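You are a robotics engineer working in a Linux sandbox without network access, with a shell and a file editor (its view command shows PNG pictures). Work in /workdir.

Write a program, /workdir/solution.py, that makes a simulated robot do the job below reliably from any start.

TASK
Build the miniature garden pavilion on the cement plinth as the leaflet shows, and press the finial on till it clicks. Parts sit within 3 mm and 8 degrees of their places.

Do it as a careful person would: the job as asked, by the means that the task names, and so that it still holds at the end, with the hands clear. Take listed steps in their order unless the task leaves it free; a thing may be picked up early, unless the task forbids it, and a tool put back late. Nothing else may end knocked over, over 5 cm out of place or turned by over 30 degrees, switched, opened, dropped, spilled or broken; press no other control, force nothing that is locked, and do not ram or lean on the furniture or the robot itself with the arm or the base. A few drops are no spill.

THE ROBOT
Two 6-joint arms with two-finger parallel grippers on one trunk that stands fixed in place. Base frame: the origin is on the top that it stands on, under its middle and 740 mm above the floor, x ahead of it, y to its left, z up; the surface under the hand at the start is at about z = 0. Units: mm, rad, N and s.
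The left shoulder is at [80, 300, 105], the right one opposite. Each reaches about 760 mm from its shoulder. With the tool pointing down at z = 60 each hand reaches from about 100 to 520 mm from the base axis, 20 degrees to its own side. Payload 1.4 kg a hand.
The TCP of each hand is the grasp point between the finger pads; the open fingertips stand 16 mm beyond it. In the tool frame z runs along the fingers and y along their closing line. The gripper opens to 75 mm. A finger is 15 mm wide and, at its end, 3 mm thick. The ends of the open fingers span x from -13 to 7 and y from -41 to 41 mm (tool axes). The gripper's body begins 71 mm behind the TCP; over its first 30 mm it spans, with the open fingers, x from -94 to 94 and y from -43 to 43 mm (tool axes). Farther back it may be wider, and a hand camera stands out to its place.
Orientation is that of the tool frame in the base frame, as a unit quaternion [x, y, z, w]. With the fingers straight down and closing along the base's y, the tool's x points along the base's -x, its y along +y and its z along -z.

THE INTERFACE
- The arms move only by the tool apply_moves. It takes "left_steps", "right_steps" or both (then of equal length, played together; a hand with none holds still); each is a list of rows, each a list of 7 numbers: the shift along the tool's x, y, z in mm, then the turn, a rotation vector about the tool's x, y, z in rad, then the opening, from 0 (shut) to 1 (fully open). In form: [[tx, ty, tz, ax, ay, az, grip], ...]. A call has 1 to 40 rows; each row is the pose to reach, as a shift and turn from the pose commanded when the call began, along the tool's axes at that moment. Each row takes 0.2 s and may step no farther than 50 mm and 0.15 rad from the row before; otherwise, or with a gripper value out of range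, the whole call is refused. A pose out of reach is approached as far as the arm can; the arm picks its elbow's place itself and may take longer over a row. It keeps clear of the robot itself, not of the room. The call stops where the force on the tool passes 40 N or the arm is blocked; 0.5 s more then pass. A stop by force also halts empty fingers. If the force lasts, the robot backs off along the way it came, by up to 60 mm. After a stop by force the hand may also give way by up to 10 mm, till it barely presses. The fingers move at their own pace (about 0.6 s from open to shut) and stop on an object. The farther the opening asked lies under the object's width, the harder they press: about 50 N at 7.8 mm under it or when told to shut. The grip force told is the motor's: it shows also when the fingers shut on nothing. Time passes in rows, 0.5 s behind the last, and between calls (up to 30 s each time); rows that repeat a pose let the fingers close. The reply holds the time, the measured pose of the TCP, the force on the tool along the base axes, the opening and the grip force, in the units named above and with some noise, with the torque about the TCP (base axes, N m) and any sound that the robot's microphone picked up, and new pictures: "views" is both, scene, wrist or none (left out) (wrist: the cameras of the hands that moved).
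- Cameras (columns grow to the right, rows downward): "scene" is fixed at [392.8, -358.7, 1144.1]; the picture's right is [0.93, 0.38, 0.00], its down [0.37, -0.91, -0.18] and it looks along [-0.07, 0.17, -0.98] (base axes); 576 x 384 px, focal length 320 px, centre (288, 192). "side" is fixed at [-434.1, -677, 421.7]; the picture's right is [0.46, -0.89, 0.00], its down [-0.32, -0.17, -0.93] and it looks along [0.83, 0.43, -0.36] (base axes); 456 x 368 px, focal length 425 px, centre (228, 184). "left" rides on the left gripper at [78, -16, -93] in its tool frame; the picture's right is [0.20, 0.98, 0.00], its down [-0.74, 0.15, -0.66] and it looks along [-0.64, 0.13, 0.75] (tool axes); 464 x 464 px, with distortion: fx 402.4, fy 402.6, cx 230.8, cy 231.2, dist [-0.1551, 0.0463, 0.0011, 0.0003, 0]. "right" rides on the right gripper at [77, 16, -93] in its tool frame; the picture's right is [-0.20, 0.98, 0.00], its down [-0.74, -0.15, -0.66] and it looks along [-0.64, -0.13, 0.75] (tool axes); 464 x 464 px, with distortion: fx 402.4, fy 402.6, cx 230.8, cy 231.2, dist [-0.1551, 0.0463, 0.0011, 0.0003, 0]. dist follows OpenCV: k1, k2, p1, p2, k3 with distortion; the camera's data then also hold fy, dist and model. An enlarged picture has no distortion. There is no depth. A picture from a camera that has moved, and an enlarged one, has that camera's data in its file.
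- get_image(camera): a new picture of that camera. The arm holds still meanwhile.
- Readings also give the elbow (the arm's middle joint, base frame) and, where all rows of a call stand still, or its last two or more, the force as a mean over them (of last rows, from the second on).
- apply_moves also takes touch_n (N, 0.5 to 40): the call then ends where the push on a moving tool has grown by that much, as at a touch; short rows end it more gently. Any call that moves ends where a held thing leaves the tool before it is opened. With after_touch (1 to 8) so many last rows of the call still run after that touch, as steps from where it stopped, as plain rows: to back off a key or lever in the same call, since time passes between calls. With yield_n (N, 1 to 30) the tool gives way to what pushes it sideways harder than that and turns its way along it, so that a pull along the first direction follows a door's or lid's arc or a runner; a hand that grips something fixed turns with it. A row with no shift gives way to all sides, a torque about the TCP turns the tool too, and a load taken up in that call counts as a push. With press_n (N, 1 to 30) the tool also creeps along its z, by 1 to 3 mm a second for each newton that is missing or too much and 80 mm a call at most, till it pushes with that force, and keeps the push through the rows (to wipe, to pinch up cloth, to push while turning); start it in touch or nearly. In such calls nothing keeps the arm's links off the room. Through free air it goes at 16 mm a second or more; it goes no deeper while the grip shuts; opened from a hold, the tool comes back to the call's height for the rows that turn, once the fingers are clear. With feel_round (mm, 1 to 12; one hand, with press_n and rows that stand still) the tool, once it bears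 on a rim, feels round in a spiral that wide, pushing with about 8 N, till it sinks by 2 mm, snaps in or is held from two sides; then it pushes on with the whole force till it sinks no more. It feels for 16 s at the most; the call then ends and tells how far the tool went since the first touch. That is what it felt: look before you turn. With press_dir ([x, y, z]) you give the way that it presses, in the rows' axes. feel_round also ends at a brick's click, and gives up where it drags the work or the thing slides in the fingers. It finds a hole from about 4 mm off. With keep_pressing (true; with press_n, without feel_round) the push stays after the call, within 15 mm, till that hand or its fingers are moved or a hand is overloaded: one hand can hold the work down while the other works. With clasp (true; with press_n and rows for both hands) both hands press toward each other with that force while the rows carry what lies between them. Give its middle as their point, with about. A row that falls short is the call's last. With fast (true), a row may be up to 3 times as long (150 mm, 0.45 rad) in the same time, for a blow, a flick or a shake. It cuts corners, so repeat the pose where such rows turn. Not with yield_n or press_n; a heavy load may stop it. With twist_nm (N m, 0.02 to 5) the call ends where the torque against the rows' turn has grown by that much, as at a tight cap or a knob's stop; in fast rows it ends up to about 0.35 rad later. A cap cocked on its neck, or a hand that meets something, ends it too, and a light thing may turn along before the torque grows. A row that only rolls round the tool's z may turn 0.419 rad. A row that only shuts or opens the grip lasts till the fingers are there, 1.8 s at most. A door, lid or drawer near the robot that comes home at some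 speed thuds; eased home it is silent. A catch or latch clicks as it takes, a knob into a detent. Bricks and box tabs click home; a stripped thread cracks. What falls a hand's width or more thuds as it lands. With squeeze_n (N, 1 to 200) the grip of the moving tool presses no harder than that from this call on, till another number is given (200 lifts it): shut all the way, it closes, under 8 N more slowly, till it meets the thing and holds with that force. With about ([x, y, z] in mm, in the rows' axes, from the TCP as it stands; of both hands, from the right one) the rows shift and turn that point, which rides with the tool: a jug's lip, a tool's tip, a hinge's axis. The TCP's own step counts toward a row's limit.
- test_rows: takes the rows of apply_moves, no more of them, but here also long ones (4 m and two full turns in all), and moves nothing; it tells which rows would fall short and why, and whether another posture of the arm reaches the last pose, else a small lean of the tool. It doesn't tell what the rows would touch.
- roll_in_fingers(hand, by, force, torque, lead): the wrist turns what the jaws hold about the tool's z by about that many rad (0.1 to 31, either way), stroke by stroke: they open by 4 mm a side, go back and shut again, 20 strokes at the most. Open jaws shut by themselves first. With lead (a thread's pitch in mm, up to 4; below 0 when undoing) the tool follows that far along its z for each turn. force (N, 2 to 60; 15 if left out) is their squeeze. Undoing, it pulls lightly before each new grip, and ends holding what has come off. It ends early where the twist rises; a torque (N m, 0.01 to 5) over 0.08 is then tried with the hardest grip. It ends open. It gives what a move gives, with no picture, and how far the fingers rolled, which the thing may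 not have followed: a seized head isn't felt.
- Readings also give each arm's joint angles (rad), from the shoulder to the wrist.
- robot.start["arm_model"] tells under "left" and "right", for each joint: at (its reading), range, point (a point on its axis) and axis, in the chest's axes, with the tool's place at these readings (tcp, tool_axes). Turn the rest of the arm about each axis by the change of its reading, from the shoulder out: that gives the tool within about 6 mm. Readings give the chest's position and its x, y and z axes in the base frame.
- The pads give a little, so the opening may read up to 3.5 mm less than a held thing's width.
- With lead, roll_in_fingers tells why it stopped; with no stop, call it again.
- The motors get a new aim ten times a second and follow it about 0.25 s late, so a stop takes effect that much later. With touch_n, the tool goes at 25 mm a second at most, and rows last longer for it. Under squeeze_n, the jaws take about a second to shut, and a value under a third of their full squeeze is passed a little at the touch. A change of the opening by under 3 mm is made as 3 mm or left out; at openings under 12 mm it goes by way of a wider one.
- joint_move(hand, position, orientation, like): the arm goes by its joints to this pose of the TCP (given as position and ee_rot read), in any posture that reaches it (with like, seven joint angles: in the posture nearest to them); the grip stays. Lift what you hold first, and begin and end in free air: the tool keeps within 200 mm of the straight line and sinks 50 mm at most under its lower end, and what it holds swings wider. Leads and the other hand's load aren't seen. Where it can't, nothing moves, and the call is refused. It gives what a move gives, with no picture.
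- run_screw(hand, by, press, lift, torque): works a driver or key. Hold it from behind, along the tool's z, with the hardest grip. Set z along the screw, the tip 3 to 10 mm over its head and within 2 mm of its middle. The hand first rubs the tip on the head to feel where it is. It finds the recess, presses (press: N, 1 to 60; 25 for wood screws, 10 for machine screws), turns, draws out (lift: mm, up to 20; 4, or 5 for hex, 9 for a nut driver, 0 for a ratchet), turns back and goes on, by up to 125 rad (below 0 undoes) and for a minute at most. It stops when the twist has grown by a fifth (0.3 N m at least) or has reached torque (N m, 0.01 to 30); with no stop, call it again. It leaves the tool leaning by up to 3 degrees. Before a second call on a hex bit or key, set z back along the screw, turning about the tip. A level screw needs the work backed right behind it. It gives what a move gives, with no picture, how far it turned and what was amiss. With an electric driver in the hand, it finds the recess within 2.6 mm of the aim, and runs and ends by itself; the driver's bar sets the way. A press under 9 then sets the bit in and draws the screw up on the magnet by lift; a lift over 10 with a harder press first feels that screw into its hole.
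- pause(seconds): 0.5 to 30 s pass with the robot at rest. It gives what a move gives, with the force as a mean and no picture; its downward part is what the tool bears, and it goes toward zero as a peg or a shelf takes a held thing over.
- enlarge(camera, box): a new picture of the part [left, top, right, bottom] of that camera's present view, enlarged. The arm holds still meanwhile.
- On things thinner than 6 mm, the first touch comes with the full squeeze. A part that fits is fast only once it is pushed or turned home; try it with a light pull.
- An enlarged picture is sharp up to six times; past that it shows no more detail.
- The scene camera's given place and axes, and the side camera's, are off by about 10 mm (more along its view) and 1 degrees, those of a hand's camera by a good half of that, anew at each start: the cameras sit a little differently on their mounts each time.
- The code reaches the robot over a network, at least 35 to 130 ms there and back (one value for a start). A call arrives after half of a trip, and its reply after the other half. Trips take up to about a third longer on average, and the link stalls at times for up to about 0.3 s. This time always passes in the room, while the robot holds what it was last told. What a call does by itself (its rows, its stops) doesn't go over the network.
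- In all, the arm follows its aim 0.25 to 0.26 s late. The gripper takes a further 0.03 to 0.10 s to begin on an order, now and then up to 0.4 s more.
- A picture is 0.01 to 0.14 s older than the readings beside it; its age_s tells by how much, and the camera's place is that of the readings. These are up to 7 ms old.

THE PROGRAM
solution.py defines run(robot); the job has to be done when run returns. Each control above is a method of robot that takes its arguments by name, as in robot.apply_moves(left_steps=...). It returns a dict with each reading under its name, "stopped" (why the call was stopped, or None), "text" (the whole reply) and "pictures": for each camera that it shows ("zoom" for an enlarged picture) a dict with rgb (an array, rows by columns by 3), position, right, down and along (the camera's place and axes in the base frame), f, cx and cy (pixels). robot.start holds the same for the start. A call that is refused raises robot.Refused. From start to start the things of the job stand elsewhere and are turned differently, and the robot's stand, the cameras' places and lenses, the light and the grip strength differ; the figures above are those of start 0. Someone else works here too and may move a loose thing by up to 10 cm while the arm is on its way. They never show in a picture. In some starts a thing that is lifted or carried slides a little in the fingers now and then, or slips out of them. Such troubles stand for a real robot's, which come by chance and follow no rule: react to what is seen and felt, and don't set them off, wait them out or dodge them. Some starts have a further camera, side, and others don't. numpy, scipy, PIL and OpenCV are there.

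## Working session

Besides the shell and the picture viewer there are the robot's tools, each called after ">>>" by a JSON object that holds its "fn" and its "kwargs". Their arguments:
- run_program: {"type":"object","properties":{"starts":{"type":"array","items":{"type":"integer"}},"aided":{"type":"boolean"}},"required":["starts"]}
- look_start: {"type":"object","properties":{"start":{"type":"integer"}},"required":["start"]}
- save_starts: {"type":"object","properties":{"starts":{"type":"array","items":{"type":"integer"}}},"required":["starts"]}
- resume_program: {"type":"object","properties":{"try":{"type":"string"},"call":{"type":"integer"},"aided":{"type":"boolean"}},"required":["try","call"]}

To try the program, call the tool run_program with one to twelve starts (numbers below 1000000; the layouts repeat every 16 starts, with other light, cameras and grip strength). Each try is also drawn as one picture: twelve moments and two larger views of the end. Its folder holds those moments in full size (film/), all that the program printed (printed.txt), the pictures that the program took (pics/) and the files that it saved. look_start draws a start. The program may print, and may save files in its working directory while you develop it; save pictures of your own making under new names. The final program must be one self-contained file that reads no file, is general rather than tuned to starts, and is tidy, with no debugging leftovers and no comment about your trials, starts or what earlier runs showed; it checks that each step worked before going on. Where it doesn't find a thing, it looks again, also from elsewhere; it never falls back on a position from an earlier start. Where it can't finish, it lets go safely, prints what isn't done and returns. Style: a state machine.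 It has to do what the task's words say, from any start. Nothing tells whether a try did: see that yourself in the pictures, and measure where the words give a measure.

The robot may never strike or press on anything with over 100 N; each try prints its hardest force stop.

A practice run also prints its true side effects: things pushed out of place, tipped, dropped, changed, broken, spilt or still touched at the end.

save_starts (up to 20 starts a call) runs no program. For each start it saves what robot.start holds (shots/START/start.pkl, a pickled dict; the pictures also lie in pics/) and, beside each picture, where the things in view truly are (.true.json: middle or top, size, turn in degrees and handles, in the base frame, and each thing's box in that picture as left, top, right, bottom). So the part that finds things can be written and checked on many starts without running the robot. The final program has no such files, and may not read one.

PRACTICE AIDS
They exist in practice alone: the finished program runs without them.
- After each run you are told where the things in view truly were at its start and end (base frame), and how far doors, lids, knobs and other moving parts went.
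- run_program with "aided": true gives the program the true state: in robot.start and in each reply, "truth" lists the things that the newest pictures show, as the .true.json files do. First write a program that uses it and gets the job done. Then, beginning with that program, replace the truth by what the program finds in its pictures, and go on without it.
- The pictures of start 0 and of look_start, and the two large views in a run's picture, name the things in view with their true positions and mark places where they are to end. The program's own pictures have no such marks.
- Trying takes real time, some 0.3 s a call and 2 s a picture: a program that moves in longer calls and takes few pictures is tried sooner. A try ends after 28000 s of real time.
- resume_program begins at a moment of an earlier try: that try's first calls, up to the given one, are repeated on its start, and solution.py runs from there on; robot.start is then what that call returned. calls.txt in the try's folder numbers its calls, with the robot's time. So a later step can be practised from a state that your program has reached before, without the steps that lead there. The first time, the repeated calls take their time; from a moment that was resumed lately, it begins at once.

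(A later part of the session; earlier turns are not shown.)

```bash
cd /workdir; sed -n 308,345p runs/030_start55/dev.txt | cut -c1-200; echo ...; sed -n 1240,1976p runs/030_start55/dev.txt | grep -vE "  v[0-9]+ |runup \(|lean|picture moved" | cut -c1-200 | head -120
```

```text
 263   checked (0.2 0.1 0.4 0.1 0.3 -0.0) at (416.3 -108.9 30.9)
 263 [choose] t=376 call=229
 264   errand miniature table right tilt 10 hold (0.0 0.0 33.0) cost 7.4 drop 0 place (0.0 4.0 18.0)
 264 [pick] t=376 call=229
 267   grip 53.2 53.5
 269   !! apply_moves None {'right hand out of reach, approached as far as the arm can': "row 14 (row 14: the arm would meet the robot's body; short by 5.0 mm and 0.0 rad)"}
 269      picture moved (-1.5 0.4 1.3 -0.2 -0.3 -0.1)
 269     v103 miniature table m0.83 n100 s2 (0.2 -1.1 0.3 -0.1 0.1 0.4)
 271      picture moved (1.2 0.5 -0.0 -0.0 0.0 -0.0)
 271     v104 miniature table m0.83 n102 s3 (-0.1 0.5 -0.7 -0.1 0.0 -0.0)
 272   !! apply_moves None {'right hand out of reach, approached as far as the arm can': "row 1 (row 1: the arm would meet the robot's body; short by 10.0 mm and 0.07 rad)"}
 272     v105 miniature table m0.81 n102 s2 (-0.2 -0.6 0.3 -0.1 0.1 0.0)
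 274      runup (1.93 -3.78 -1.10 1.09 2.15 0.69) (2.9 -3.6 11.0)
 274     v106 miniature table m0.83 n105 s1 (0.0 0.1 -0.2 -0.1 0.1 0.1)
 276      runup (2.05 -3.19 -1.04 0.72 1.99 0.69) (3.9 -3.3 9.8)
 276     v107 miniature table m0.85 n104 s0 (0.0 -0.2 -0.0 -0.1 0.1 -0.0)
 278      runup (1.24 -3.24 -0.55 0.65 1.55 0.03) (1.7 -3.1 7.7)
 278     v108 miniature table m0.85 n104 s0 (-0.2 -0.1 -0.1 -0.1 0.1 0.0)
 280      runup (1.00 -2.65 -0.30 0.15 1.27 0.15) (2.3 -2.9 5.6)
 281     v109 miniature table m0.85 n105 s0 (0.2 -0.0 0.1 -0.1 0.0 0.0)
 282      runup (0.27 -2.15 -0.17 0.11 0.65 -0.53) (1.2 -2.5 4.2)
 283     v110 miniature table m0.85 n107 s0 (-0.1 0.0 -0.1 -0.1 0.0 0.1)
 284   !! apply_moves None {'right hand out of reach, approached as far as the arm can': "row 2 (row 2: the arm would meet the robot's body; short by 4.0 mm and 0.017 rad)"}
 284      runup (-0.56 -2.53 -1.36 0.93 -0.67 0.81) (5.2 -1.2 10.4)
 284     v111 miniature table m0.86 n102 s3 (0.9 -0.1 0.7 -0.1 -0.1 -0.0)
 285   !! apply_moves None {'right hand out of reach, approached as far as the arm can': "row 1 (row 1: the arm would meet the robot's body; short by 9.0 mm and 0.087 rad)"}
 286      runup (1.84 -1.76 -0.16 -0.62 2.37 -1.98) (1.9 -5.7 3.6)
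 287     v112 miniature table m0.82 n110 s4 (-0.6 -1.0 0.3 -0.1 0.1 0.0)
 288      runup (1.63 -1.65 -0.00 -0.38 1.91 -1.80) (0.6 -4.0 2.6)
 288 >> reach: the fingers do not come to the miniature table
 288 [recover] t=423 call=260
 294 [survey] t=440 call=271
 307     v114 leaflet m0.87 n198 s11 (-0.4 0.7 3.5 0.2 0.3 0.1)
 307     v114 plinth m0.93 n485 s1 (0.1 0.2 -0.4 -0.0 0.0 -0.1)
 307     v114 parts holder m0.95 n259 s1 (0.3 -0.1 0.2 -0.0 0.0 0.0)
 307     v114 large roof m0.87 n258 s1 (-0.2 0.1 0.7 -0.1 -0.0 -0.1)
 307     v114 beam frame m0.90 n298 s1 (-0.2 0.2 0.2 -0.0 -0.0 0.0)
 307     v114 small roof m0.82 n148 s0 (-0.2 0.1 0.3 -0.0 -0.0 -0.0)
...
1017   checked (0.2 0.5 0.6 -0.3 -0.2 -0.2) at (434.0 -81.8 116.3)
1017 [choose] t=1241 call=801
1018   errand large roof right tilt 30 hold (0.0 0.0 50.0) cost 7.3 drop 0 place (0.0 0.0 114.0)
1018 [pick] t=1241 call=801
1021   grip 52 52.0
1029   around (-1.0 -0.1 0.4 0.2 -0.5 -0.1) runups 2
1030   grip 0 29.6
1032 [bring] t=1272 call=819
1044   watcher (-198 391 20) own (-118 28 61)
1076   hover ->dip call=855 (-0.0 -0.7 3.3 0.0 -0.4 -0.2) F(0.9 1.0 0.3) runups 7 miss 0.8
1080   dip ->sink call=859 (-1.0 0.5 -8.5 -0.9 0.4 0.4) F(-0.8 -1.9 1.1) 
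1085   sink ->release call=862 (0.6 2.1 -9.5 0.1 0.2 0.1) F(2.6 3.5 4.0) 
1087   grip 41 40.6
1088 [check] t=1327 call=865
1095   checked (-0.0 1.0 0.5 0.0 0.1 90.1) at (434.0 -81.7 146.2)
1095 [choose] t=1338 call=873
1096   errand large roof left tilt 50 hold (0.0 0.0 50.0) cost 8.3 drop 0 place (0.0 0.0 114.0)
1096 [pick] t=1338 call=873
1098   grip 52 51.9
1109   around (-1.7 0.1 -0.5 -0.1 -0.1 -0.3) runups 3
1111   grip 0 29.6
1115 [bring] t=1370 call=894
1130   watcher None own (-135 5 23)
1144   hover ->dip call=914 (-0.3 0.6 1.5 -0.1 0.1 -0.1) F(0.2 0.9 0.1) runups 5 miss 0.7
1146   dip ->sink call=916 (-1.1 0.9 -6.1 0.6 0.5 -0.2) F(-1.2 1.2 -2.3) 
1149   sink ->release call=918 (1.2 -1.0 -13.2 0.3 0.3 -0.2) F(3.0 -2.8 1.8) 
1153   grip 41 40.6
1154 [check] t=1412 call=922
1161   checked (0.1 0.7 0.4 -0.6 0.2 89.4) at (433.7 -81.1 146.0)
1161 [choose] t=1424 call=929
1162   errand large roof right tilt 50 hold (0.0 0.0 54.0) cost 8.9 drop 0 place (0.0 0.0 114.0)
1162 [pick] t=1424 call=929
1164   grip 52 51.6
1173   around (-0.4 0.2 0.1 0.2 -0.1 -0.1) runups 2
1174   grip 0 29.6
1177 [bring] t=1453 call=947
1186   watcher (-83 475 15) own (-126 30 25)
1213   hover ->dip call=983 (-0.3 -0.0 2.9 0.1 -0.3 0.3) F(0.6 -0.5 0.1) runups 7 miss 0.5
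1215   dip ->sink call=986 (0.4 0.6 -6.8 -1.1 0.3 0.3) F(-1.8 -1.7 -1.6) 
1219   sink ->release call=989 (1.8 2.5 -7.4 0.2 -0.3 -0.1) F(1.7 3.0 2.5) 
1220   grip 41 40.6
1221 [check] t=1505 call=992
1229   checked (-0.3 1.5 0.3 -0.0 0.2 90.2) at (434.6 -80.6 145.9)
1229 [choose] t=1519 call=1000
1230   errand large roof left tilt 60 hold (0.0 0.0 50.0) cost 10.1 drop 0 place (0.0 0.0 114.0)
1230 [pick] t=1519 call=1000
1232   grip 52 51.6
1243   around (-0.1 1.3 -0.8 -0.0 0.0 -0.1) runups 3
1244   grip 0 29.6
1247 [bring] t=1553 call=1021
1262   watcher (-254 -265 55) own (-136 3 4)
1297   hover ->dip call=1057 (-0.7 0.6 1.4 -0.1 0.3 0.0) F(1.0 -1.0 0.5) runups 7 miss 0.9
1302   dip ->sink call=1061 (0.1 0.4 -6.4 0.7 0.4 -0.1) F(-0.3 0.4 -0.6) 
1307   sink ->withdraw call=1064 (3.8 -1.8 -8.3 -0.4 -0.6 0.4) F(2.3 -3.0 1.5) 
1349   hover ->dip call=1100 (-0.2 0.8 2.8 -0.1 0.2 -0.1) F(-0.4 0.1 0.0) runups 8 miss 0.8
1352   dip ->sink call=1103 (-0.5 -1.0 -4.6 0.4 0.4 -0.3) F(-0.4 1.4 0.1) 
1358   sink ->withdraw call=1106 (3.5 -2.4 -8.2 -0.3 -0.6 -0.3) F(1.7 -3.9 2.3) 
1419   hover ->dip call=1150 (-1.8 -0.4 -0.8 -0.0 0.1 -0.2) F(0.7 -0.6 0.5) runups 10 miss 2.0
1425   dip ->sink call=1154 (-1.6 -1.1 -5.5 0.5 0.3 0.2) F(-0.6 -0.1 1.8) 
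1430   sink ->withdraw call=1157 (3.5 -2.4 -6.2 -0.1 -0.6 -0.0) F(2.1 -3.8 1.9) 
1496   hover ->dip call=1202 (-3.4 -2.4 -7.0 -1.1 3.7 -2.7) F(-0.5 0.2 0.2) runups 10 miss 6.9
1501   dip ->withdraw call=1205 (-2.1 -3.3 -7.1 -1.1 3.4 -2.9) F(0.5 -2.5 1.3) 
1538   hover ->dip call=1237 (-0.4 -0.3 3.3 -0.4 0.0 -0.2) F(-1.1 1.0 -0.9) runups 7 miss 0.7
1541   dip ->sink call=1240 (-0.3 0.2 -4.1 0.6 0.5 -0.4) F(-1.1 0.4 -0.8) 
1546   sink ->release call=1243 (2.7 -0.7 -9.3 0.2 -0.4 0.4) F(1.9 -3.8 -0.5) 
1549   grip 41 40.6
1550 [check] t=1810 call=1247
1557   checked (-0.9 3.1 5.4 3.1 -3.5 91.1) at (434.3 -80.2 150.9)
1557 [choose] t=1821 call=1255
1557   errand large roof right tilt 40 hold (0.0 0.0 50.0) cost 10.5 drop 0 place (0.0 0.0 114.0)
1557 [pick] t=1821 call=1255
1559   grip 52 51.6
1565   around (-1.4 0.8 0.3 -0.1 -0.1 0.3) runups 2
1566   grip 0 29.6
1568 [bring] t=1849 call=1273
1577   watcher (-191 455 13) own (-123 26 43)
1602   hover ->dip call=1305 (0.5 0.4 3.3 0.3 -0.4 -0.1) F(0.0 -0.2 -0.5) runups 6 miss 0.9
1607   dip ->sink call=1309 (-0.0 0.6 -8.2 -0.8 0.5 0.0) F(-1.0 -0.7 1.0) 
1612   sink ->release call=1312 (1.7 1.3 -8.7 0.1 -0.3 0.1) F(1.6 2.1 3.3) 
1614   grip 41 40.6
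1616 [check] t=1899 call=1315
1623   checked (-1.4 0.9 0.6 0.0 0.3 90.2) at (434.5 -79.7 146.2)
1623 [choose] t=1913 call=1323
1624   errand large roof left tilt 80 hold (0.0 0.0 54.0) cost 11.5 drop 0 place (0.0 0.0 114.0)
1624 [pick] t=1913 call=1323
1626   grip 52 51.6
1634   around (-0.7 1.1 -0.8 -0.4 -0.2 -0.1) runups 1
1636   grip 0 29.5
1639 [bring] t=1940 call=1338
1648   watcher (-303 -276 5) own (-120 -1 -42)
1676   hover ->dip call=1370 (-0.5 0.4 -0.7 0.1 0.0 -0.3) F(0.2 0.2 -0.2) runups 6 miss 1.0
1682   dip ->sink call=1374 (1.6 0.1 -5.8 0.5 0.0 -0.6) F(-0.3 0.7 1.6) 
1685   sink ->release call=1377 (0.0 -0.9 -6.2 -0.0 -0.1 -0.3) F(0.8 -0.3 1.6) 
1688   grip 41 40.5
1688 [check] t=1991 call=1381
1690 >> The large roof is in its place.
```

```bash
cd /workdir; sed -n 1,135p runs/030_start56/dev.txt | cut -c1-200
```

```text
   0 [fold_arms] t=0 call=0
   6 [survey] t=17 call=5
  18     v3 leaflet m0.96 n356 s4 (3.1 7.1 16.8 0.5 -0.5 7.6)
  18    find leaflet True (638.3 117.8 132.5) yaw -90 lean 0
  19     v3 plinth m0.91 n565 s1 (1.0 0.3 1.9 0.8 -0.4 -2.8)
  19    find plinth True (402.3 -195.3 15.0) yaw -175 lean 0
  20     v3 parts holder m0.83 n265 s1 (0.6 -3.4 1.5 0.2 0.2 -4.5)
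  20    find parts holder True (269.3 67.7 9.0) yaw 85 lean 0
  20     v3 parts holder m0.82 n266 s0 (0.1 -0.1 0.5 -0.0 -0.0 -0.0)
  21     v3 large roof m0.90 n226 s1 (-0.9 0.8 1.9 -0.3 -0.1 -2.3)
  21    find large roof True (606.0 -369.5 32.0) yaw -17 lean 0
  22     v3 beam frame m0.94 n297 s0 (-1.1 0.9 -0.0 0.2 -0.1 3.2)
  22    find beam frame True (452.7 114.0 6.0) yaw -27 lean 0
  23     v3 small roof m0.92 n137 s0 (-0.6 -0.8 0.7 -0.1 0.2 1.5)
  23    find small roof True (343.6 -549.3 24.5) yaw -36 lean 0
  25     v4 step block m0.90 n188 s2 (0.6 -0.1 1.8 -0.3 0.1 -5.3)
  25    find step block True (223.9 -164.1 10.0) yaw 115 lean 0
  27     v6 miniature table m0.86 n113 s0 (0.1 -0.1 -0.8 -0.2 -0.1 1.9)
  27    find miniature table True (195.7 -375.3 18.5) yaw -5 lean 0
  29     v7 finial m0.59 n75 s0 (0.4 0.2 0.0 0.2 -0.4 0.0)
  29    find finial True (450.2 -332.6 7.1) yaw 75 lean 97
  30     v8 drum stool m0.69 n87 s0 (-0.5 0.5 0.8 0.2 0.5 -0.1)
  30    find drum stool True (219.3 -551.4 12.5) yaw 7 lean 0
  30    find drum stool False  
  30    find drum stool False  
  37     v10 leaflet m0.94 n356 s4 (-0.0 -0.0 2.3 0.2 0.2 -0.0)
  37     v10 plinth m0.89 n418 s1 (-0.3 0.2 -0.7 0.0 -0.0 0.0)
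  37     v10 parts holder m0.91 n236 s0 (0.0 -0.0 0.3 -0.0 -0.0 -0.0)
  37     v10 beam frame m0.95 n297 s0 (-0.0 -0.0 0.1 0.0 -0.0 -0.0)
  37     v10 small roof m0.91 n137 s0 (-0.2 0.1 0.3 -0.0 0.0 -0.0)
  38     v10 step block m0.72 n70 s0 (-0.0 0.1 -0.0 -0.0 0.0 0.0)
  38     v10 drum stool m0.80 n33 s0 (0.2 -0.0 0.0 0.0 0.0 1.0)
  40     v11 drum stool m0.70 n91 s0 (-0.6 0.3 0.2 0.2 0.4 0.2)
  40    find drum stool True (106.4 -502.6 12.5) yaw 8 lean 0
  40 [choose] t=38 call=35
  40 [calibrate] t=38 call=35
  42   grip 75.0 74.9
  43     v12 fingers m0.76 n200 s2 (-2.4 0.4 5.3 -0.1 -0.2 -0.0)
  44     v12 plinth m0.68 n418 s3 (0.3 -9.7 1.8 -1.8 1.6 0.4)
  44     v12 large roof m0.59 n26 s1 (-0.1 0.1 -0.7 0.1 0.1 0.0)
  46      picture moved (0.7 1.1 -0.6 0.0 0.0 -0.1)
  46     v13 fingers m0.84 n200 s0 (-0.0 -0.0 -0.1 -0.0 -0.1 -0.0)
  46     v13 plinth m0.64 n379 s3 (0.9 5.7 0.1 1.1 0.8 -0.0)
  46     v13 parts holder m0.71 n21 s0 (-0.1 0.0 0.3 -0.0 0.0 -0.0)
  46     v13 large roof m0.81 n32 s0 (0.2 -0.4 0.3 -0.0 -0.0 -0.1)
  46     v13 beam frame m0.47 n73 s1 (-1.0 -0.4 -0.3 -0.1 0.0 0.1)
  47     v14 fingers m0.86 n200 s0 (-0.0 -0.0 -0.0 0.0 -0.1 -0.0)
  48     v14 plinth m0.76 n410 s1 (-0.1 -0.7 -0.5 0.0 0.0 0.1)
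  48     v14 large roof m0.99 n27 s0 (-0.1 0.0 -0.2 0.0 0.0 0.0)
  49     v15 fingers m0.74 n200 s0 (-0.0 0.0 0.0 -0.0 -0.0 -0.0)
  50     v15 plinth m0.77 n492 s2 (1.2 0.6 -1.2 0.0 -0.1 0.0)
  50     v15 large roof m0.70 n23 s0 (0.1 0.2 -0.1 0.0 0.0 0.0)
  50   grip 40 40.1
  52      picture moved (0.3 1.0 -0.3 0.1 -0.0 -0.0)
  52     v16 fingers m0.71 n197 s0 (-0.1 -0.0 0.0 0.0 -0.0 -0.0)
  52     v16 parts holder m0.78 n123 s2 (-2.1 -2.5 0.6 -0.2 0.3 0.0)
  52     v16 beam frame m0.67 n34 s0 (-0.3 0.3 -0.1 0.0 0.1 0.1)
  54      picture moved (0.6 1.0 -0.4 -0.1 0.0 0.0)
  54     v17 fingers m0.73 n197 s0 (-0.1 -0.0 0.1 0.0 -0.0 0.0)
  55     v17 parts holder m0.79 n127 s1 (0.3 -0.4 0.2 -0.2 0.2 -0.0)
  55     v17 plinth m0.84 n75 s1 (-0.3 0.5 0.0 -0.0 -0.0 -0.0)
  55     v17 beam frame m0.75 n140 s0 (0.3 0.1 0.4 0.1 -0.0 -0.0)
  56     v18 fingers m0.78 n197 s0 (-0.1 -0.0 0.0 0.0 -0.0 -0.0)
  57     v18 parts holder m0.73 n107 s5 (-0.9 -1.9 -0.6 -0.1 -0.1 0.1)
  57     v18 plinth m0.59 n135 s1 (-0.6 -0.4 0.2 0.0 0.1 0.0)
  57     v18 beam frame m0.64 n121 s1 (-0.5 0.3 -0.5 -0.0 0.1 0.1)
  57   offsets (0.09 0.13 0.80 2.07 1.24 0.83 0.00 0.06 0.05 0.58 0.39 0.41 -0.09 -0.06 -0.07 -0.07 -0.00 -0.02) stand (1.3 0.4 1.4 0.3 -0.9 0.0) hand (0.5 -1.2 -2.2 0.0 -0.1 0.1) mount (-0.4 2.6 -5.6
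  57 [choose] t=76 call=52
  57   errand step block right tilt 0 hold (0.0 7.0 15.5) cost 7.3 drop 0 place (0.0 -87.2 7.0)
  57 [pick] t=76 call=52
  58   grip 68 67.9
  59      picture moved (-1.2 -0.1 0.3 0.0 -0.1 0.1)
  59     v19 step block m0.74 n119 s6 (-1.4 0.5 1.1 -0.0 0.0 -0.1)
  61    find step block False  
  61 >> pick: the step block is not where it was
  61 [recover] t=81 call=55
  62 [survey] t=86 call=57
  71     v21 leaflet m0.93 n356 s6 (-0.2 0.2 2.3 0.1 0.2 0.0)
  71     v21 plinth m0.90 n567 s1 (-0.1 0.0 -0.7 -0.0 -0.0 0.0)
  71     v21 parts holder m0.91 n237 s1 (0.1 0.0 0.3 -0.0 0.0 0.0)
  71     v21 large roof m0.88 n226 s1 (-0.2 0.2 0.4 -0.0 -0.0 0.0)
  71     v21 beam frame m0.95 n297 s0 (0.0 -0.1 0.1 0.0 -0.0 0.0)
  71     v21 small roof m0.91 n137 s0 (-0.1 0.0 0.2 -0.0 0.0 0.0)
  72     v21 miniature table m0.76 n43 s0 (-0.0 0.1 -0.0 -0.0 -0.0 0.1)
  72     v21 finial m0.61 n29 s0 (0.0 -0.0 0.0 -0.0 -0.0 -0.0)
  74     v22 step block m0.90 n186 s1 (-0.0 0.4 1.4 -0.2 0.1 -0.0)
  74    find step block True (209.5 -168.0 10.0) yaw 114 lean 0
  74 [choose] t=98 call=71
  74   errand step block right tilt 10 hold (0.0 7.0 15.5) cost 8.8 drop 0 place (0.0 -87.2 7.0)
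  74 [pick] t=98 call=71
  75   grip 68 67.9
  78     v23 step block m0.76 n128 s6 (1.1 1.0 1.2 -0.1 -0.0 0.2)
  79    find step block False  
  79 >> pick: the step block is not where it was
  79 [recover] t=113 call=75
  81 [survey] t=118 call=77
  89     v25 leaflet m0.92 n356 s7 (-0.2 0.2 2.1 0.1 0.2 0.0)
  89     v25 plinth m0.90 n566 s1 (-0.1 0.0 -0.6 -0.0 -0.0 0.0)
  89     v25 parts holder m0.91 n237 s0 (0.1 0.0 0.2 -0.0 0.0 0.0)
  89     v25 large roof m0.88 n226 s0 (-0.2 0.1 0.4 -0.0 -0.0 -0.0)
  89     v25 beam frame m0.95 n297 s0 (0.0 -0.1 0.1 0.0 -0.0 0.0)
  89     v25 small roof m0.91 n137 s0 (-0.1 0.0 0.2 -0.0 0.0 0.0)
  90     v25 miniature table m0.74 n43 s0 (-0.0 0.0 -0.0 -0.0 -0.0 0.1)
  90     v25 finial m0.56 n28 s0 (0.0 -0.0 -0.0 0.1 -0.0 0.0)
  91     v26 step block m0.90 n186 s1 (0.1 0.5 1.3 -0.2 0.1 -0.1)
  91    find step block True (209.3 -167.9 10.0) yaw 114 lean 0
  91 [choose] t=129 call=91
  92 [calibrate] t=129 call=91
  94   grip 75.0 74.9
  96      picture moved (-0.6 -0.9 -0.1 0.1 0.0 -0.0)
  96     v27 fingers m0.88 n239 s6 (6.9 -1.9 -11.4 0.3 -0.4 0.0)
  96     v27 parts holder m0.87 n194 s1 (7.0 7.5 4.2 1.5 -1.1 -0.4)
  96     v27 beam frame m0.82 n71 s0 (0.1 -0.1 -0.3 -0.0 0.1 -0.0)
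  97     v27 plinth m0.78 n158 s1 (-0.1 -0.1 -1.1 -0.2 0.0 0.0)
  97     v27 large roof False m0.53 n26 (0.49 0.84)
  99      picture moved (-0.7 0.2 0.3 0.0 0.0 -0.1)
  99     v28 fingers m0.89 n239 s0 (0.0 0.0 -0.0 0.0 -0.1 -0.0)
 100     v28 parts holder m0.90 n152 s2 (3.1 1.6 4.2 1.0 -1.3 -0.1)
 100     v28 beam frame m0.72 n48 s10 (-0.7 0.2 -7.1 -0.6 1.5 0.1)
 100     v28 plinth m0.72 n29 s1 (-0.5 -0.2 -1.0 -0.1 -0.1 0.1)
 101     v29 fingers m0.93 n239 s0 (-0.0 0.0 0.0 -0.0 -0.1 -0.0)
 101     v29 parts holder m0.86 n133 s2 (-0.7 0.4 -1.1 -0.1 -0.0 0.2)
 101     v29 beam frame m0.69 n53 s0 (-0.0 0.0 -0.5 -0.0 0.1 0.0)
 102     v29 plinth m0.82 n129 s0 (-0.2 -0.0 -0.0 0.0 -0.1 0.0)
 104      picture moved (-0.5 -0.9 0.1 0.1 0.0 -0.0)
 104     v30 fingers m0.92 n238 s0 (0.0 -0.0 -0.0 0.0 -0.0 0.0)
 104     v30 parts holder m0.86 n134 s3 (-1.7 -0.1 -1.1 -0.1 0.1 0.1)
 104     v30 beam frame m0.81 n106 s1 (0.1 0.5 -0.0 0.0 0.1 0.1)
 104     v30 plinth m0.66 n70 s0 (-0.4 -0.1 -0.2 -0.0 0.0 0.1)
 105   grip 40 40.1
 106      picture moved (-0.6 0.7 0.2 0.1 0.1 -0.1)
 106     v31 fingers m0.90 n256 s1 (-0.1 0.1 0.1 0.0 -0.0 0.0)
 106     v31 beam frame m0.84 n217 s1 (-0.4 0.0 -0.8 -0.0 0.1 -0.1)
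 107     v31 parts holder m0.94 n93 s1 (-0.6 -0.4 0.0 0.0 -0.1 -0.1)
 107     v31 plinth m0.82 n51 s0 (0.0 0.0 -0.5 -0.1 0.0 -0.0)
```

```bash
cd /workdir; sed -n 1240,1400p runs/030_start55/dev.txt | grep -vE "runup \(|lean|picture moved" | cut -c1-160 | tail -110
```

```text
1043     v369 beam frame m0.60 n165 s3 (0.4 -0.2 0.1 0.0 0.3 0.0)
1043     v369 large roof m0.72 n100 s1 (-0.1 -0.0 0.4 -0.0 -0.1 -0.0)
1044     v370 large roof m0.84 n186 s0 (0.1 -0.0 -0.0 0.0 -0.0 -0.0)
1044   watcher (-198 391 20) own (-118 28 61)
1048     v371 plinth m0.76 n306 s1 (0.0 -0.1 -0.1 0.0 -0.0 -0.0)
1048     v371 beam frame m0.63 n57 s0 (-0.0 0.1 0.1 -0.0 0.0 -0.0)
1048     v371 large roof m0.80 n92 s2 (-0.6 -0.3 0.0 0.0 -0.0 -0.0)
1049     v372 large roof m0.82 n191 s0 (0.1 -0.0 -0.1 0.0 -0.0 0.0)
1053     v373 plinth m0.76 n309 s2 (-0.0 -0.4 -0.5 -0.0 0.0 -0.1)
1054     v373 beam frame m0.63 n53 s0 (-0.1 0.1 -0.1 0.0 -0.0 -0.0)
1054     v373 large roof m0.81 n93 s0 (-0.1 -0.0 -0.2 -0.0 -0.0 0.0)
1055     v374 large roof m0.84 n188 s0 (0.1 -0.0 -0.1 0.0 -0.0 -0.0)
1059     v375 plinth m0.77 n306 s0 (0.0 -0.0 -0.1 0.0 -0.0 -0.0)
1059     v375 beam frame m0.65 n55 s0 (-0.0 0.1 0.0 -0.0 0.0 0.0)
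1059     v375 large roof m0.77 n93 s1 (0.0 0.0 -0.3 -0.0 -0.0 -0.0)
1060     v376 large roof m0.84 n187 s0 (0.1 -0.0 -0.1 0.0 -0.0 0.0)
1064     v377 plinth m0.77 n306 s0 (0.3 -0.0 0.2 0.0 -0.0 -0.0)
1064     v377 beam frame m0.67 n54 s0 (-0.0 0.1 0.1 -0.0 0.0 0.0)
1064     v377 large roof m0.78 n93 s0 (-0.1 -0.0 -0.1 -0.0 -0.0 0.0)
1065     v378 large roof m0.85 n188 s0 (0.1 -0.0 -0.0 0.0 -0.0 0.0)
1067     v379 plinth m0.79 n305 s0 (0.1 -0.1 -0.0 0.0 -0.0 -0.0)
1068     v379 beam frame m0.63 n58 s0 (-0.0 0.0 0.1 0.0 0.0 0.0)
1068     v379 large roof m0.78 n94 s0 (0.0 0.0 -0.1 -0.0 -0.0 0.0)
1069     v380 large roof m0.85 n190 s0 (0.1 -0.0 -0.0 0.0 -0.0 -0.0)
1071     v381 plinth m0.78 n305 s1 (-0.2 0.1 -0.3 0.0 0.0 0.0)
1071     v381 beam frame m0.57 n58 s0 (-0.0 0.0 0.0 0.0 0.0 -0.0)
1071     v381 large roof m0.78 n93 s1 (0.2 0.1 -0.4 -0.0 -0.0 0.0)
1072     v382 large roof m0.83 n189 s0 (0.1 -0.0 -0.0 0.0 -0.0 0.0)
1075     v383 plinth m0.77 n308 s0 (-0.0 -0.0 -0.1 -0.0 -0.0 -0.0)
1075     v383 beam frame m0.55 n83 s0 (-0.0 0.0 0.1 0.0 0.0 -0.0)
1075     v383 large roof m0.73 n96 s0 (0.0 0.0 -0.2 -0.0 -0.0 0.0)
1076     v384 large roof m0.84 n189 s0 (0.0 -0.0 -0.0 0.0 -0.0 0.0)
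1076   hover ->dip call=855 (-0.0 -0.7 3.3 0.0 -0.4 -0.2) F(0.9 1.0 0.3) runups 7 miss 0.8
1079     v385 plinth m0.78 n308 s0 (0.0 -0.0 -0.1 -0.0 -0.0 -0.0)
1079     v385 beam frame m0.65 n28 s1 (-0.2 0.3 1.5 -0.3 -1.3 -0.3)
1079     v385 large roof m0.78 n104 s0 (0.0 -0.0 0.2 0.0 -0.1 -0.0)
1080     v386 large roof m0.83 n188 s0 (0.1 -0.0 -0.0 -0.0 0.0 0.0)
1080   dip ->sink call=859 (-1.0 0.5 -8.5 -0.9 0.4 0.4) F(-0.8 -1.9 1.1) 
1084     v387 plinth m0.78 n305 s1 (0.5 -0.5 0.0 -0.0 -0.0 -0.1)
1084     v387 beam frame None m0.40 n21 (0.06 0.73)
1084     v387 large roof m0.74 n105 s1 (-0.2 -0.1 -0.0 0.0 -0.1 -0.0)
1085     v388 large roof m0.84 n189 s0 (0.1 -0.0 -0.0 -0.0 0.0 -0.0)
1085   sink ->release call=862 (0.6 2.1 -9.5 0.1 0.2 0.1) F(2.6 3.5 4.0) 
1087   grip 41 40.6
1088 [check] t=1327 call=865
1089     v389 plinth m0.78 n305 s0 (0.1 -0.0 -0.1 -0.0 -0.0 -0.0)
1089     v389 beam frame m0.81 n29 s3 (0.2 0.0 3.9 0.1 1.4 0.1)
1089     v389 large roof m0.81 n114 s3 (0.0 0.2 -1.6 0.1 -0.1 0.6)
1090     v390 large roof m0.90 n163 s1 (-0.2 0.4 0.1 0.1 0.2 -0.1)
1092     v391 plinth m0.74 n197 s1 (-0.8 -0.1 0.1 0.0 0.0 0.0)
1092     v391 large roof m0.85 n236 s1 (0.1 -0.1 -0.3 -0.1 -0.0 0.1)
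1094     v392 plinth m0.71 n127 s0 (0.1 0.3 0.2 0.0 0.0 -0.0)
1094     v392 large roof m0.84 n187 s1 (0.1 0.3 -0.2 -0.1 0.1 0.0)
1095     v393 plinth m0.77 n223 s1 (-0.4 -0.1 -0.3 -0.0 0.0 0.0)
1095     v393 large roof m0.80 n165 s0 (-0.1 0.0 -0.0 -0.0 0.0 0.0)
1095   checked (-0.0 1.0 0.5 0.0 0.1 90.1) at (434.0 -81.7 146.2)
1095 [choose] t=1338 call=873
1096   errand large roof left tilt 50 hold (0.0 0.0 50.0) cost 8.3 drop 0 place (0.0 0.0 114.0)
1096 [pick] t=1338 call=873
1098   grip 52 51.9
1099     v394 large roof m0.63 n138 s6 (-0.7 -0.4 -0.8 -0.1 0.2 -0.2)
1101     v395 large roof m0.65 n156 s12 (-0.1 1.5 -0.0 0.0 0.1 -0.0)
1102     v396 large roof m0.79 n144 s6 (-0.0 0.8 -0.6 -0.0 0.2 0.0)
1105     v397 large roof m0.82 n144 s2 (-0.3 -0.1 0.2 -0.1 0.1 -0.0)
1107     v398 large roof m0.81 n144 s2 (-0.2 -0.1 -0.3 -0.0 0.1 -0.0)
1109     v399 large roof m0.83 n142 s2 (-0.2 0.4 -0.2 -0.1 0.1 0.0)
1109   around (-1.7 0.1 -0.5 -0.1 -0.1 -0.3) runups 3
1111   grip 0 29.6
1115     v400 large roof m0.77 n134 s1 (-0.5 0.1 0.1 0.1 -0.0 0.1)
1115 [bring] t=1370 call=894
1117     v401 large roof m0.78 n133 s1 (-0.4 -0.0 0.1 -0.0 0.0 0.0)
1119     v402 large roof m0.78 n133 s0 (-0.4 -0.0 0.1 -0.0 0.0 0.0)
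1130     v403 large roof m0.80 n133 s0 (-0.3 -0.0 0.1 0.0 0.0 -0.0)
1130   watcher None own (-135 5 23)
1133     v404 large roof m0.84 n133 s0 (-0.2 -0.0 0.0 -0.0 0.0 0.0)
1135     v405 large roof m0.84 n134 s0 (-0.2 -0.0 0.0 -0.0 0.0 0.0)
1138     v406 large roof m0.85 n135 s0 (-0.2 -0.0 0.0 -0.0 0.0 0.0)
1141     v407 large roof m0.84 n135 s0 (-0.2 -0.0 0.0 -0.0 0.0 0.0)
1144     v408 large roof m0.87 n135 s0 (-0.2 -0.0 0.0 -0.0 -0.0 0.0)
1144   hover ->dip call=914 (-0.3 0.6 1.5 -0.1 0.1 -0.1) F(0.2 0.9 0.1) runups 5 miss 0.7
1146     v409 large roof m0.83 n135 s0 (-0.2 -0.0 0.0 -0.0 0.0 0.0)
1146   dip ->sink call=916 (-1.1 0.9 -6.1 0.6 0.5 -0.2) F(-1.2 1.2 -2.3) 
1149     v410 large roof m0.82 n134 s0 (-0.1 -0.0 0.0 -0.0 -0.0 0.0)
1149   sink ->release call=918 (1.2 -1.0 -13.2 0.3 0.3 -0.2) F(3.0 -2.8 1.8) 
1153   grip 41 40.6
1154 [check] t=1412 call=922
1155     v411 large roof m0.79 n135 s5 (-2.2 -0.0 -5.5 -0.3 0.9 0.2)
1157     v412 plinth m0.70 n257 s3 (-1.3 1.8 -0.1 0.0 -0.0 -0.0)
1157     v412 large roof m0.62 n198 s8 (1.0 0.7 -0.1 0.0 -0.4 -0.3)
1159     v413 plinth m0.71 n171 s6 (2.0 -0.7 -0.7 -0.1 -0.1 -0.0)
1160     v413 beam frame m0.68 n10 s1 (0.0 0.4 -0.7 0.1 0.4 0.2)
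1160     v413 large roof m0.80 n139 s3 (-0.0 -0.0 -0.7 0.1 -0.1 0.0)
1161     v414 plinth m0.82 n199 s1 (-0.8 0.1 -0.0 -0.0 -0.0 0.0)
1161     v414 large roof m0.80 n163 s1 (-0.0 0.1 0.0 -0.0 -0.1 -0.1)
1161   checked (0.1 0.7 0.4 -0.6 0.2 89.4) at (433.7 -81.1 146.0)
1161 [choose] t=1424 call=929
1162   errand large roof right tilt 50 hold (0.0 0.0 54.0) cost 8.9 drop 0 place (0.0 0.0 114.0)
1162 [pick] t=1424 call=929
1164   grip 52 51.6
1166     v415 large roof m0.82 n101 s2 (0.7 -0.4 0.2 0.1 -0.2 0.1)
1168     v416 large roof m0.73 n166 s5 (0.3 -0.8 -0.1 0.1 -0.1 -0.0)
1169     v417 large roof m0.75 n170 s4 (-0.1 0.6 -0.1 0.1 0.0 0.1)
1171     v418 large roof m0.82 n174 s2 (-0.2 0.5 0.1 0.1 -0.0 0.0)
1173     v419 large roof m0.81 n169 s1 (-0.2 0.4 0.2 0.1 -0.0 -0.0)
1173   around (-0.4 0.2 0.1 0.2 -0.1 -0.1) runups 2
1174   grip 0 29.6
1177     v420 large roof m0.82 n153 s0 (-0.4 0.1 0.2 0.2 0.0 -0.1)
1177 [bring] t=1453 call=947
1179     v421 large roof m0.87 n153 s0 (-0.2 -0.0 0.1 -0.0 -0.0 -0.0)
1180     v422 large roof m0.84 n153 s0 (-0.2 0.0 0.1 0.0 -0.0 0.0)
```

```bash
cd /workdir; cat src/35_vision.py
```

```text
# ----------------------------------------------------------------------------
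# Vision: a shape's pose is found by laying its edges on those of a picture.
# ----------------------------------------------------------------------------

def told_pose(picture):
    return pose(nearest_rotation(np.array([picture[k] for k in ("right", "down", "along")], float).T), picture["position"])


class View:
    """A picture without distortion, taken from the frame camera."""
    MARGIN = 60

    def __init__(self, picture, camera):
        self.camera, self.f, self.centre = camera, picture["f"], np.array([picture["cx"], picture["cy"]]) - 0.5
        self.rgb = np.ascontiguousarray(picture["rgb"])
        self.size = np.array(self.rgb.shape[1::-1])
        self.image = cv2.GaussianBlur(np.log(self.rgb.astype(np.float32) + 25), (0, 0), 0.8)
        self.grain = float(np.median(np.linalg.norm(self.image[2::3, ::3] - self.image[:-2:3, ::3], axis=2))) / 2
        self._coarse, self._masks = {}, {}

    @cached_property
    def colours(self):
        """Each pixel's hue in degrees, its saturation and its brightness."""
        rgb = cv2.GaussianBlur(self.rgb.astype(np.float32), (0, 0), 0.8)
        red, green, blue = cv2.split(np.log(rgb + 8))
        saturation, hue = cv2.cartToPolar(red - green - 0.01, green - blue - 0.06, angleInDegrees=True)
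        return hue, saturation, rgb[..., 1]

    def mask(self, colour):
        if colour not in self._masks:
            self._masks[colour] = colour.mask(self).astype(np.float32)
        return self._masks[colour]

    def project(self, points):
        """The pixels of points that are given in the camera's frame."""
        return points[..., :2] / np.maximum(points[..., 2:], 1.0) * self.f + self.centre

    def at(self, image, points):
        """What an image of this view holds at these points of the room; 0 outside of it."""
        pixels = self.project(carry(inverse(self.camera.T), np.atleast_2d(points))).astype(np.float32)
        pixels = pixels.reshape(len(pixels), -1, 2)
        return cv2.remap(image, pixels, None, cv2.INTER_LINEAR).reshape(np.shape(points)[:-1])

    def contains(self, pixels, border=4):
        return ((pixels > border) & (pixels < self.size - 1 - border)).all(-1)

    def edge_offsets(self, pixels, normals, reach):
        """For each pixel: how far along its normal edges of the same direction lie, and how sure each is."""
        steps = np.arange(-reach - 2, reach + 3)
        along = normals[:, ::-1] * [1, -1]
        strips = []
        for side in -2, 0, 2:
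            at = (pixels[:, None] + normals[:, None] * steps[:, None] + side * along[:, None]).astype(np.float32)
            strips.append(cv2.remap(self.image, at[..., 0], at[..., 1], cv2.INTER_LINEAR, borderMode=cv2.BORDER_REPLICATE))
        mean = sum(strips) / 3
        across = np.linalg.norm(mean[:, 2:] - mean[:, :-2], axis=2) / 2
        lengthwise = np.linalg.norm(strips[2] - strips[0], axis=2)[:, 2:-2] / 4
        a, b, c = across[:, :-2], across[:, 1:-1], across[:, 2:]
        floor = 0.005 + 1.2 * self.grain
        peak = (b >= a) & (b > c) & (b > floor) & (lengthwise < 0.5 * b + self.grain)
        offsets = steps[2:-2] + np.clip(0.5 * (a - c) / np.minimum(a - 2 * b + c, -1e-9), -1, 1)
        return offsets, np.where(peak, np.minimum(np.sqrt(b / (5 * floor)), 1), 0)

    def coarse_edges(self, shrink):
        """Smooth maps of the edges in 12 directions, on a grid that is shrink pixels wide."""
        if shrink not in self._coarse:
            small = cv2.resize(self.image, None, fx=1 / shrink, fy=1 / shrink, interpolation=cv2.INTER_AREA)
            gx, gy = cv2.Sobel(small, cv2.CV_32F, 1, 0) / 8, cv2.Sobel(small, cv2.CV_32F, 0, 1) / 8
            maps = []
            for a in np.arange(12) * np.pi / 12:
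                across = np.linalg.norm(gx * np.cos(a) + gy * np.sin(a), axis=2)
                along = np.linalg.norm(gy * np.cos(a) - gx * np.sin(a), axis=2)
                edge = np.sqrt(np.clip((across - 1.5 * along - 0.5 * self.grain) / 0.08, 0, 1))
                maps.append(cv2.GaussianBlur(edge, (0, 0), 0.8) - 0.7 * cv2.GaussianBlur(edge, (0, 0), 4))
            self._coarse[shrink] = np.pad(np.array(maps, np.float32), [(0, 0)] + [(self.MARGIN, self.MARGIN)] * 2)
        return self._coarse[shrink]


class Sight:
    """A shape in a view. T: its pose in the camera's frame, expected with this covariance.
    beside, before: (shape, pose, halo) of what may hide it, in its own frame and in the camera's."""
    EDGE_NOISE = 1.5

    def __init__(self, view, shape, T, covariance, beside=(), before=()):
        self.view, self.shape, self.beside, self.before = view, shape, beside, before
        self.T, self.expected, self.covariance, self.firmness = T, T, covariance, np.linalg.inv(covariance)

    def showing(self, points):
        """Which of these points of the shape the camera can see."""
        back, seen = inverse(self.T), carry(self.T, points)
        keep = np.flatnonzero(self.view.contains(self.view.project(seen)) & (seen[:, 2] > 15))
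        covers = [(self.shape, np.eye(4), -0.12), *self.beside] + [(s, back @ T, halo) for s, T, halo in self.before]
        for shape, T, halo in covers:
            into = inverse(T)
            keep = keep[~shape.hides(carry(into, points[keep]), carry(into, back[:3, 3]), halo)]
        return keep

    def sample(self, step=5.0):
        """Spreads points over the edges that show."""
        lines = self.shape.edges(inverse(self.T)[:3, 3])
        ends = self.view.project(carry(self.T, lines))
        span = np.linalg.norm(ends[:, 1] - ends[:, 0], axis=1) + 1e-9
        marks = np.r_[0, np.cumsum(np.minimum(span, 1500) * (carry(self.T, lines)[..., 2] > 15).all(1))]
        at = np.arange(step / 2, marks[-1], step)
        line = np.searchsorted(marks, at) - 1
        points = lines[line, 0] + (lines[line, 1] - lines[line, 0]) * ((at - marks[line]) / np.diff(marks)[line])[:, None]
        keep = self.showing(points)
        self.points = points[keep]
        self.normals = ((ends[:, 1] - ends[:, 0]) / span[:, None])[line[keep], ::-1] * [-1, 1]
        return len(keep)

    def pixels(self):
        return self.view.project(carry(self.T, self.points))

    def rates(self, directions):
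        """How the points move along these picture directions as the pose changes."""
        Q = carry(self.T, self.points)
        g = np.c_[directions, -(directions * Q[:, :2]).sum(1) / Q[:, 2]] * self.view.f / Q[:, 2:] @ self.T[:3, :3]
        return np.c_[g, np.cross(self.points, g)]

    def refine(self, widths):
        """Fits the pose to ever nearer edges. support: the share of the shape's edges that the picture bears out."""
        self.support, self.information, self.pull = 0.0, np.zeros((6, 6)), np.zeros(6)
        for width in widths:
            if self.sample() < 6:
                return
            start, rows = self.pixels(), np.arange(len(self.points))
            offsets, sureness = self.view.edge_offsets(start, self.normals, int(2.5 * width) + 1)
            for last in False, False, False, False, True:
                left = offsets - ((self.pixels() - start) * self.normals).sum(1)[:, None]
                weights = sureness / (1 + (left / width) ** 2) ** 2
                best, J = weights.argmax(1), self.rates(self.normals)
                weighted = J.T * weights[rows, best] / max(self.EDGE_NOISE, width) ** 2
                self.information, self.pull = weighted @ J, weighted @ left[rows, best]
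                if not last:
                    self.T = nudge(self.T, np.linalg.solve(self.information + self.firmness,
                                                           self.pull + self.firmness @ gap(self.T, self.expected)))
            self.support = float((sureness / (1 + (left / 1.6) ** 2) ** 2).max(1).mean())

    @property
    def strain(self):
        off = gap(self.expected, self.T)
        return float(off @ self.firmness @ off)

    def shares(self, colour):
        """How much of what faces the camera is in sight, and how much of that has this colour."""
        skin = self.shape.skin
        seen = skin[self.showing(skin)]
        if len(seen) < 3:
            return 0.0, 0.0
        facing = (~self.shape.hides(skin, inverse(self.T)[:3, 3])).sum()
        return len(seen) / facing, float(self.view.at(self.view.mask(colour), carry(self.view.camera.T @ self.T, seen)).mean())

    def is_of(self, colour):
        """Whether the shape is there: by its edges alone, or by them and its colour."""
        return self.merit > 0.62 or self.merit > 0.45 and self.shares(colour)[1] > 0.2

    def apartness(self, colour):
        """How much of what lies right around the shape has another colour."""
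        outline = cv2.convexHull(self.view.project(carry(self.T, self.shape.corners)).astype(np.int32))
        ring = cv2.fillConvexPoly(cv2.polylines(np.zeros(self.view.size[::-1], np.uint8), [outline], True, 1, 16), outline, 0)
        return 1 - cv2.mean(self.view.mask(colour), ring)[0]

    def guesses(self, draws):
        """Poses that lay the shape's edges on edges of the picture, each with its score, the best first."""
        if self.sample(7.0) < 8:
            return []
        keep = np.linspace(0, len(self.points) - 1, min(len(self.points), 200)).astype(int)
        self.points, self.normals = self.points[keep], self.normals[keep]
        pixels, C = self.pixels(), self.covariance
        J = np.stack([self.rates(np.tile(d, (len(keep), 1))) for d in np.eye(2)], 1)
        slide = J.mean(0)
        S = slide @ C @ slide.T + np.eye(2)
        gain = C @ slide.T @ np.linalg.inv(S)
        shrink = 3 if np.ptp(pixels, axis=0).max() > 130 else 2
        reach = np.minimum(np.ceil(3 * np.sqrt(np.diag(S)) / shrink), View.MARGIN - 2).astype(int) + 1
        grid = np.stack(np.meshgrid(*[np.arange(-r, r + 1) for r in reach]), -1)
        unlikely = 0.004 * np.einsum("...i,ij,...j", grid * shrink, np.linalg.inv(S), grid * shrink)
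        windows = np.lib.stride_tricks.sliding_window_view(self.view.coarse_edges(shrink), grid.shape[:2], axis=(1, 2))
        layer = np.round(np.arctan2(self.normals[:, 1], self.normals[:, 0]) * 12 / np.pi).astype(int) % 12
        random, root, found = np.random.default_rng(0), np.linalg.cholesky(C), []
        for k in range(draws):
            later = k > draws // 2
            change = (found[k % 5][1] if later else 0) + root @ random.normal(size=6) * (0.4 if later else 1.1) * (k > 0)
            change -= gain @ slide @ change
            cells = np.round((pixels + J @ change + 0.5) / shrink - 0.5).astype(int) + View.MARGIN - reach
            cells = np.clip(cells, 0, np.array(windows.shape[2:0:-1]) - 1)
            score = windows[layer, cells[:, 1], cells[:, 0]].mean(0) - unlikely
            best = np.unravel_index(score.argmax(), score.shape)
            found = sorted(found + [(score[best], change + gain @ (grid[best] * shrink))], key=lambda each: -each[0])
        chosen = []
        for score, change in found:
            if all(((J @ (change - other)) ** 2).sum(1).mean() > 9 for _, other in chosen):
                chosen.append((score, change))
        return [(score, nudge(self.T, change)) for score, change in chosen]

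    def blur(self):
        """By how many pixels the edges may lie off where they are expected."""
        J = self.rates(self.normals)
        return np.sqrt(np.einsum("ni,ij,nj->", J, self.covariance, J) / len(J))

    @property
    def merit(self):
        return self.support * min(len(self.points) / 12, 1) - 0.003 * self.strain

    @property
    def evidence(self):
        """Unlike merit, this does not gain from a pose in which faint edges would be hidden."""
        return (self.support - 0.15) * len(self.points)

    def search(self, count=3, draws=50):
        """Finds the pose, from as far as it may be."""
        if self.sample() >= 6 and self.blur() > 1.5:
            tried = []
            for self.T in [self.T] + [T for _, T in self.guesses(draws)[:count]]:
                self.refine((4.0, 2.2, 1.2))
                tried.append((self.merit, self.T))
            self.T = max(tried, key=lambda each: each[0])[1]
        self.refine((1.8, 1.2))
        return self


def box_around(whole, seen, radius):
    """The part of a camera's picture that shows a ball, whose middle is given in the camera's frame."""
    size = np.array(whole["rgb"].shape[1::-1])
    part = size * np.clip(2 * radius * whole["f"] / seen[2] / size.min(), 1 / 8, 1)
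    corner = np.clip(seen[:2] / seen[2] * whole["f"] + [whole["cx"], whole["cy"]] - part / 2, 0, size - part)
    return np.r_[corner, corner + part].astype(int).tolist()


def mosaic(whole, tiles, zoom):
    """One sharp picture from enlarged tiles, each matched in brightness to the whole picture."""
    size = tuple(zoom * np.array(whole["rgb"].shape[1::-1]))
    plain = cv2.resize(whole["rgb"], size, interpolation=cv2.INTER_CUBIC)
    sharp = dict(whole, rgb=plain.copy(), **{key: whole[key] * zoom for key in ("f", "cx", "cy")})
    for tile in tiles:
        scale = sharp["f"] / tile["f"]
        M = np.c_[scale * np.eye(2), [sharp[c] - 0.5 - scale * (tile[c] - 0.5) for c in ("cx", "cy")]]
        laid = cv2.warpAffine(tile["rgb"], M, size, flags=cv2.INTER_CUBIC, borderMode=cv2.BORDER_REPLICATE)
        inside = cv2.warpAffine(np.ones(tile["rgb"].shape[:2], np.uint8), M, size, flags=cv2.INTER_NEAREST) > 0
        gain = np.median((plain[inside][::7] + 1.0) / (laid[inside][::7] + 1.0))
        sharp["rgb"][inside] = np.clip(laid[inside] * gain, 0, 255)
    return sharp
```

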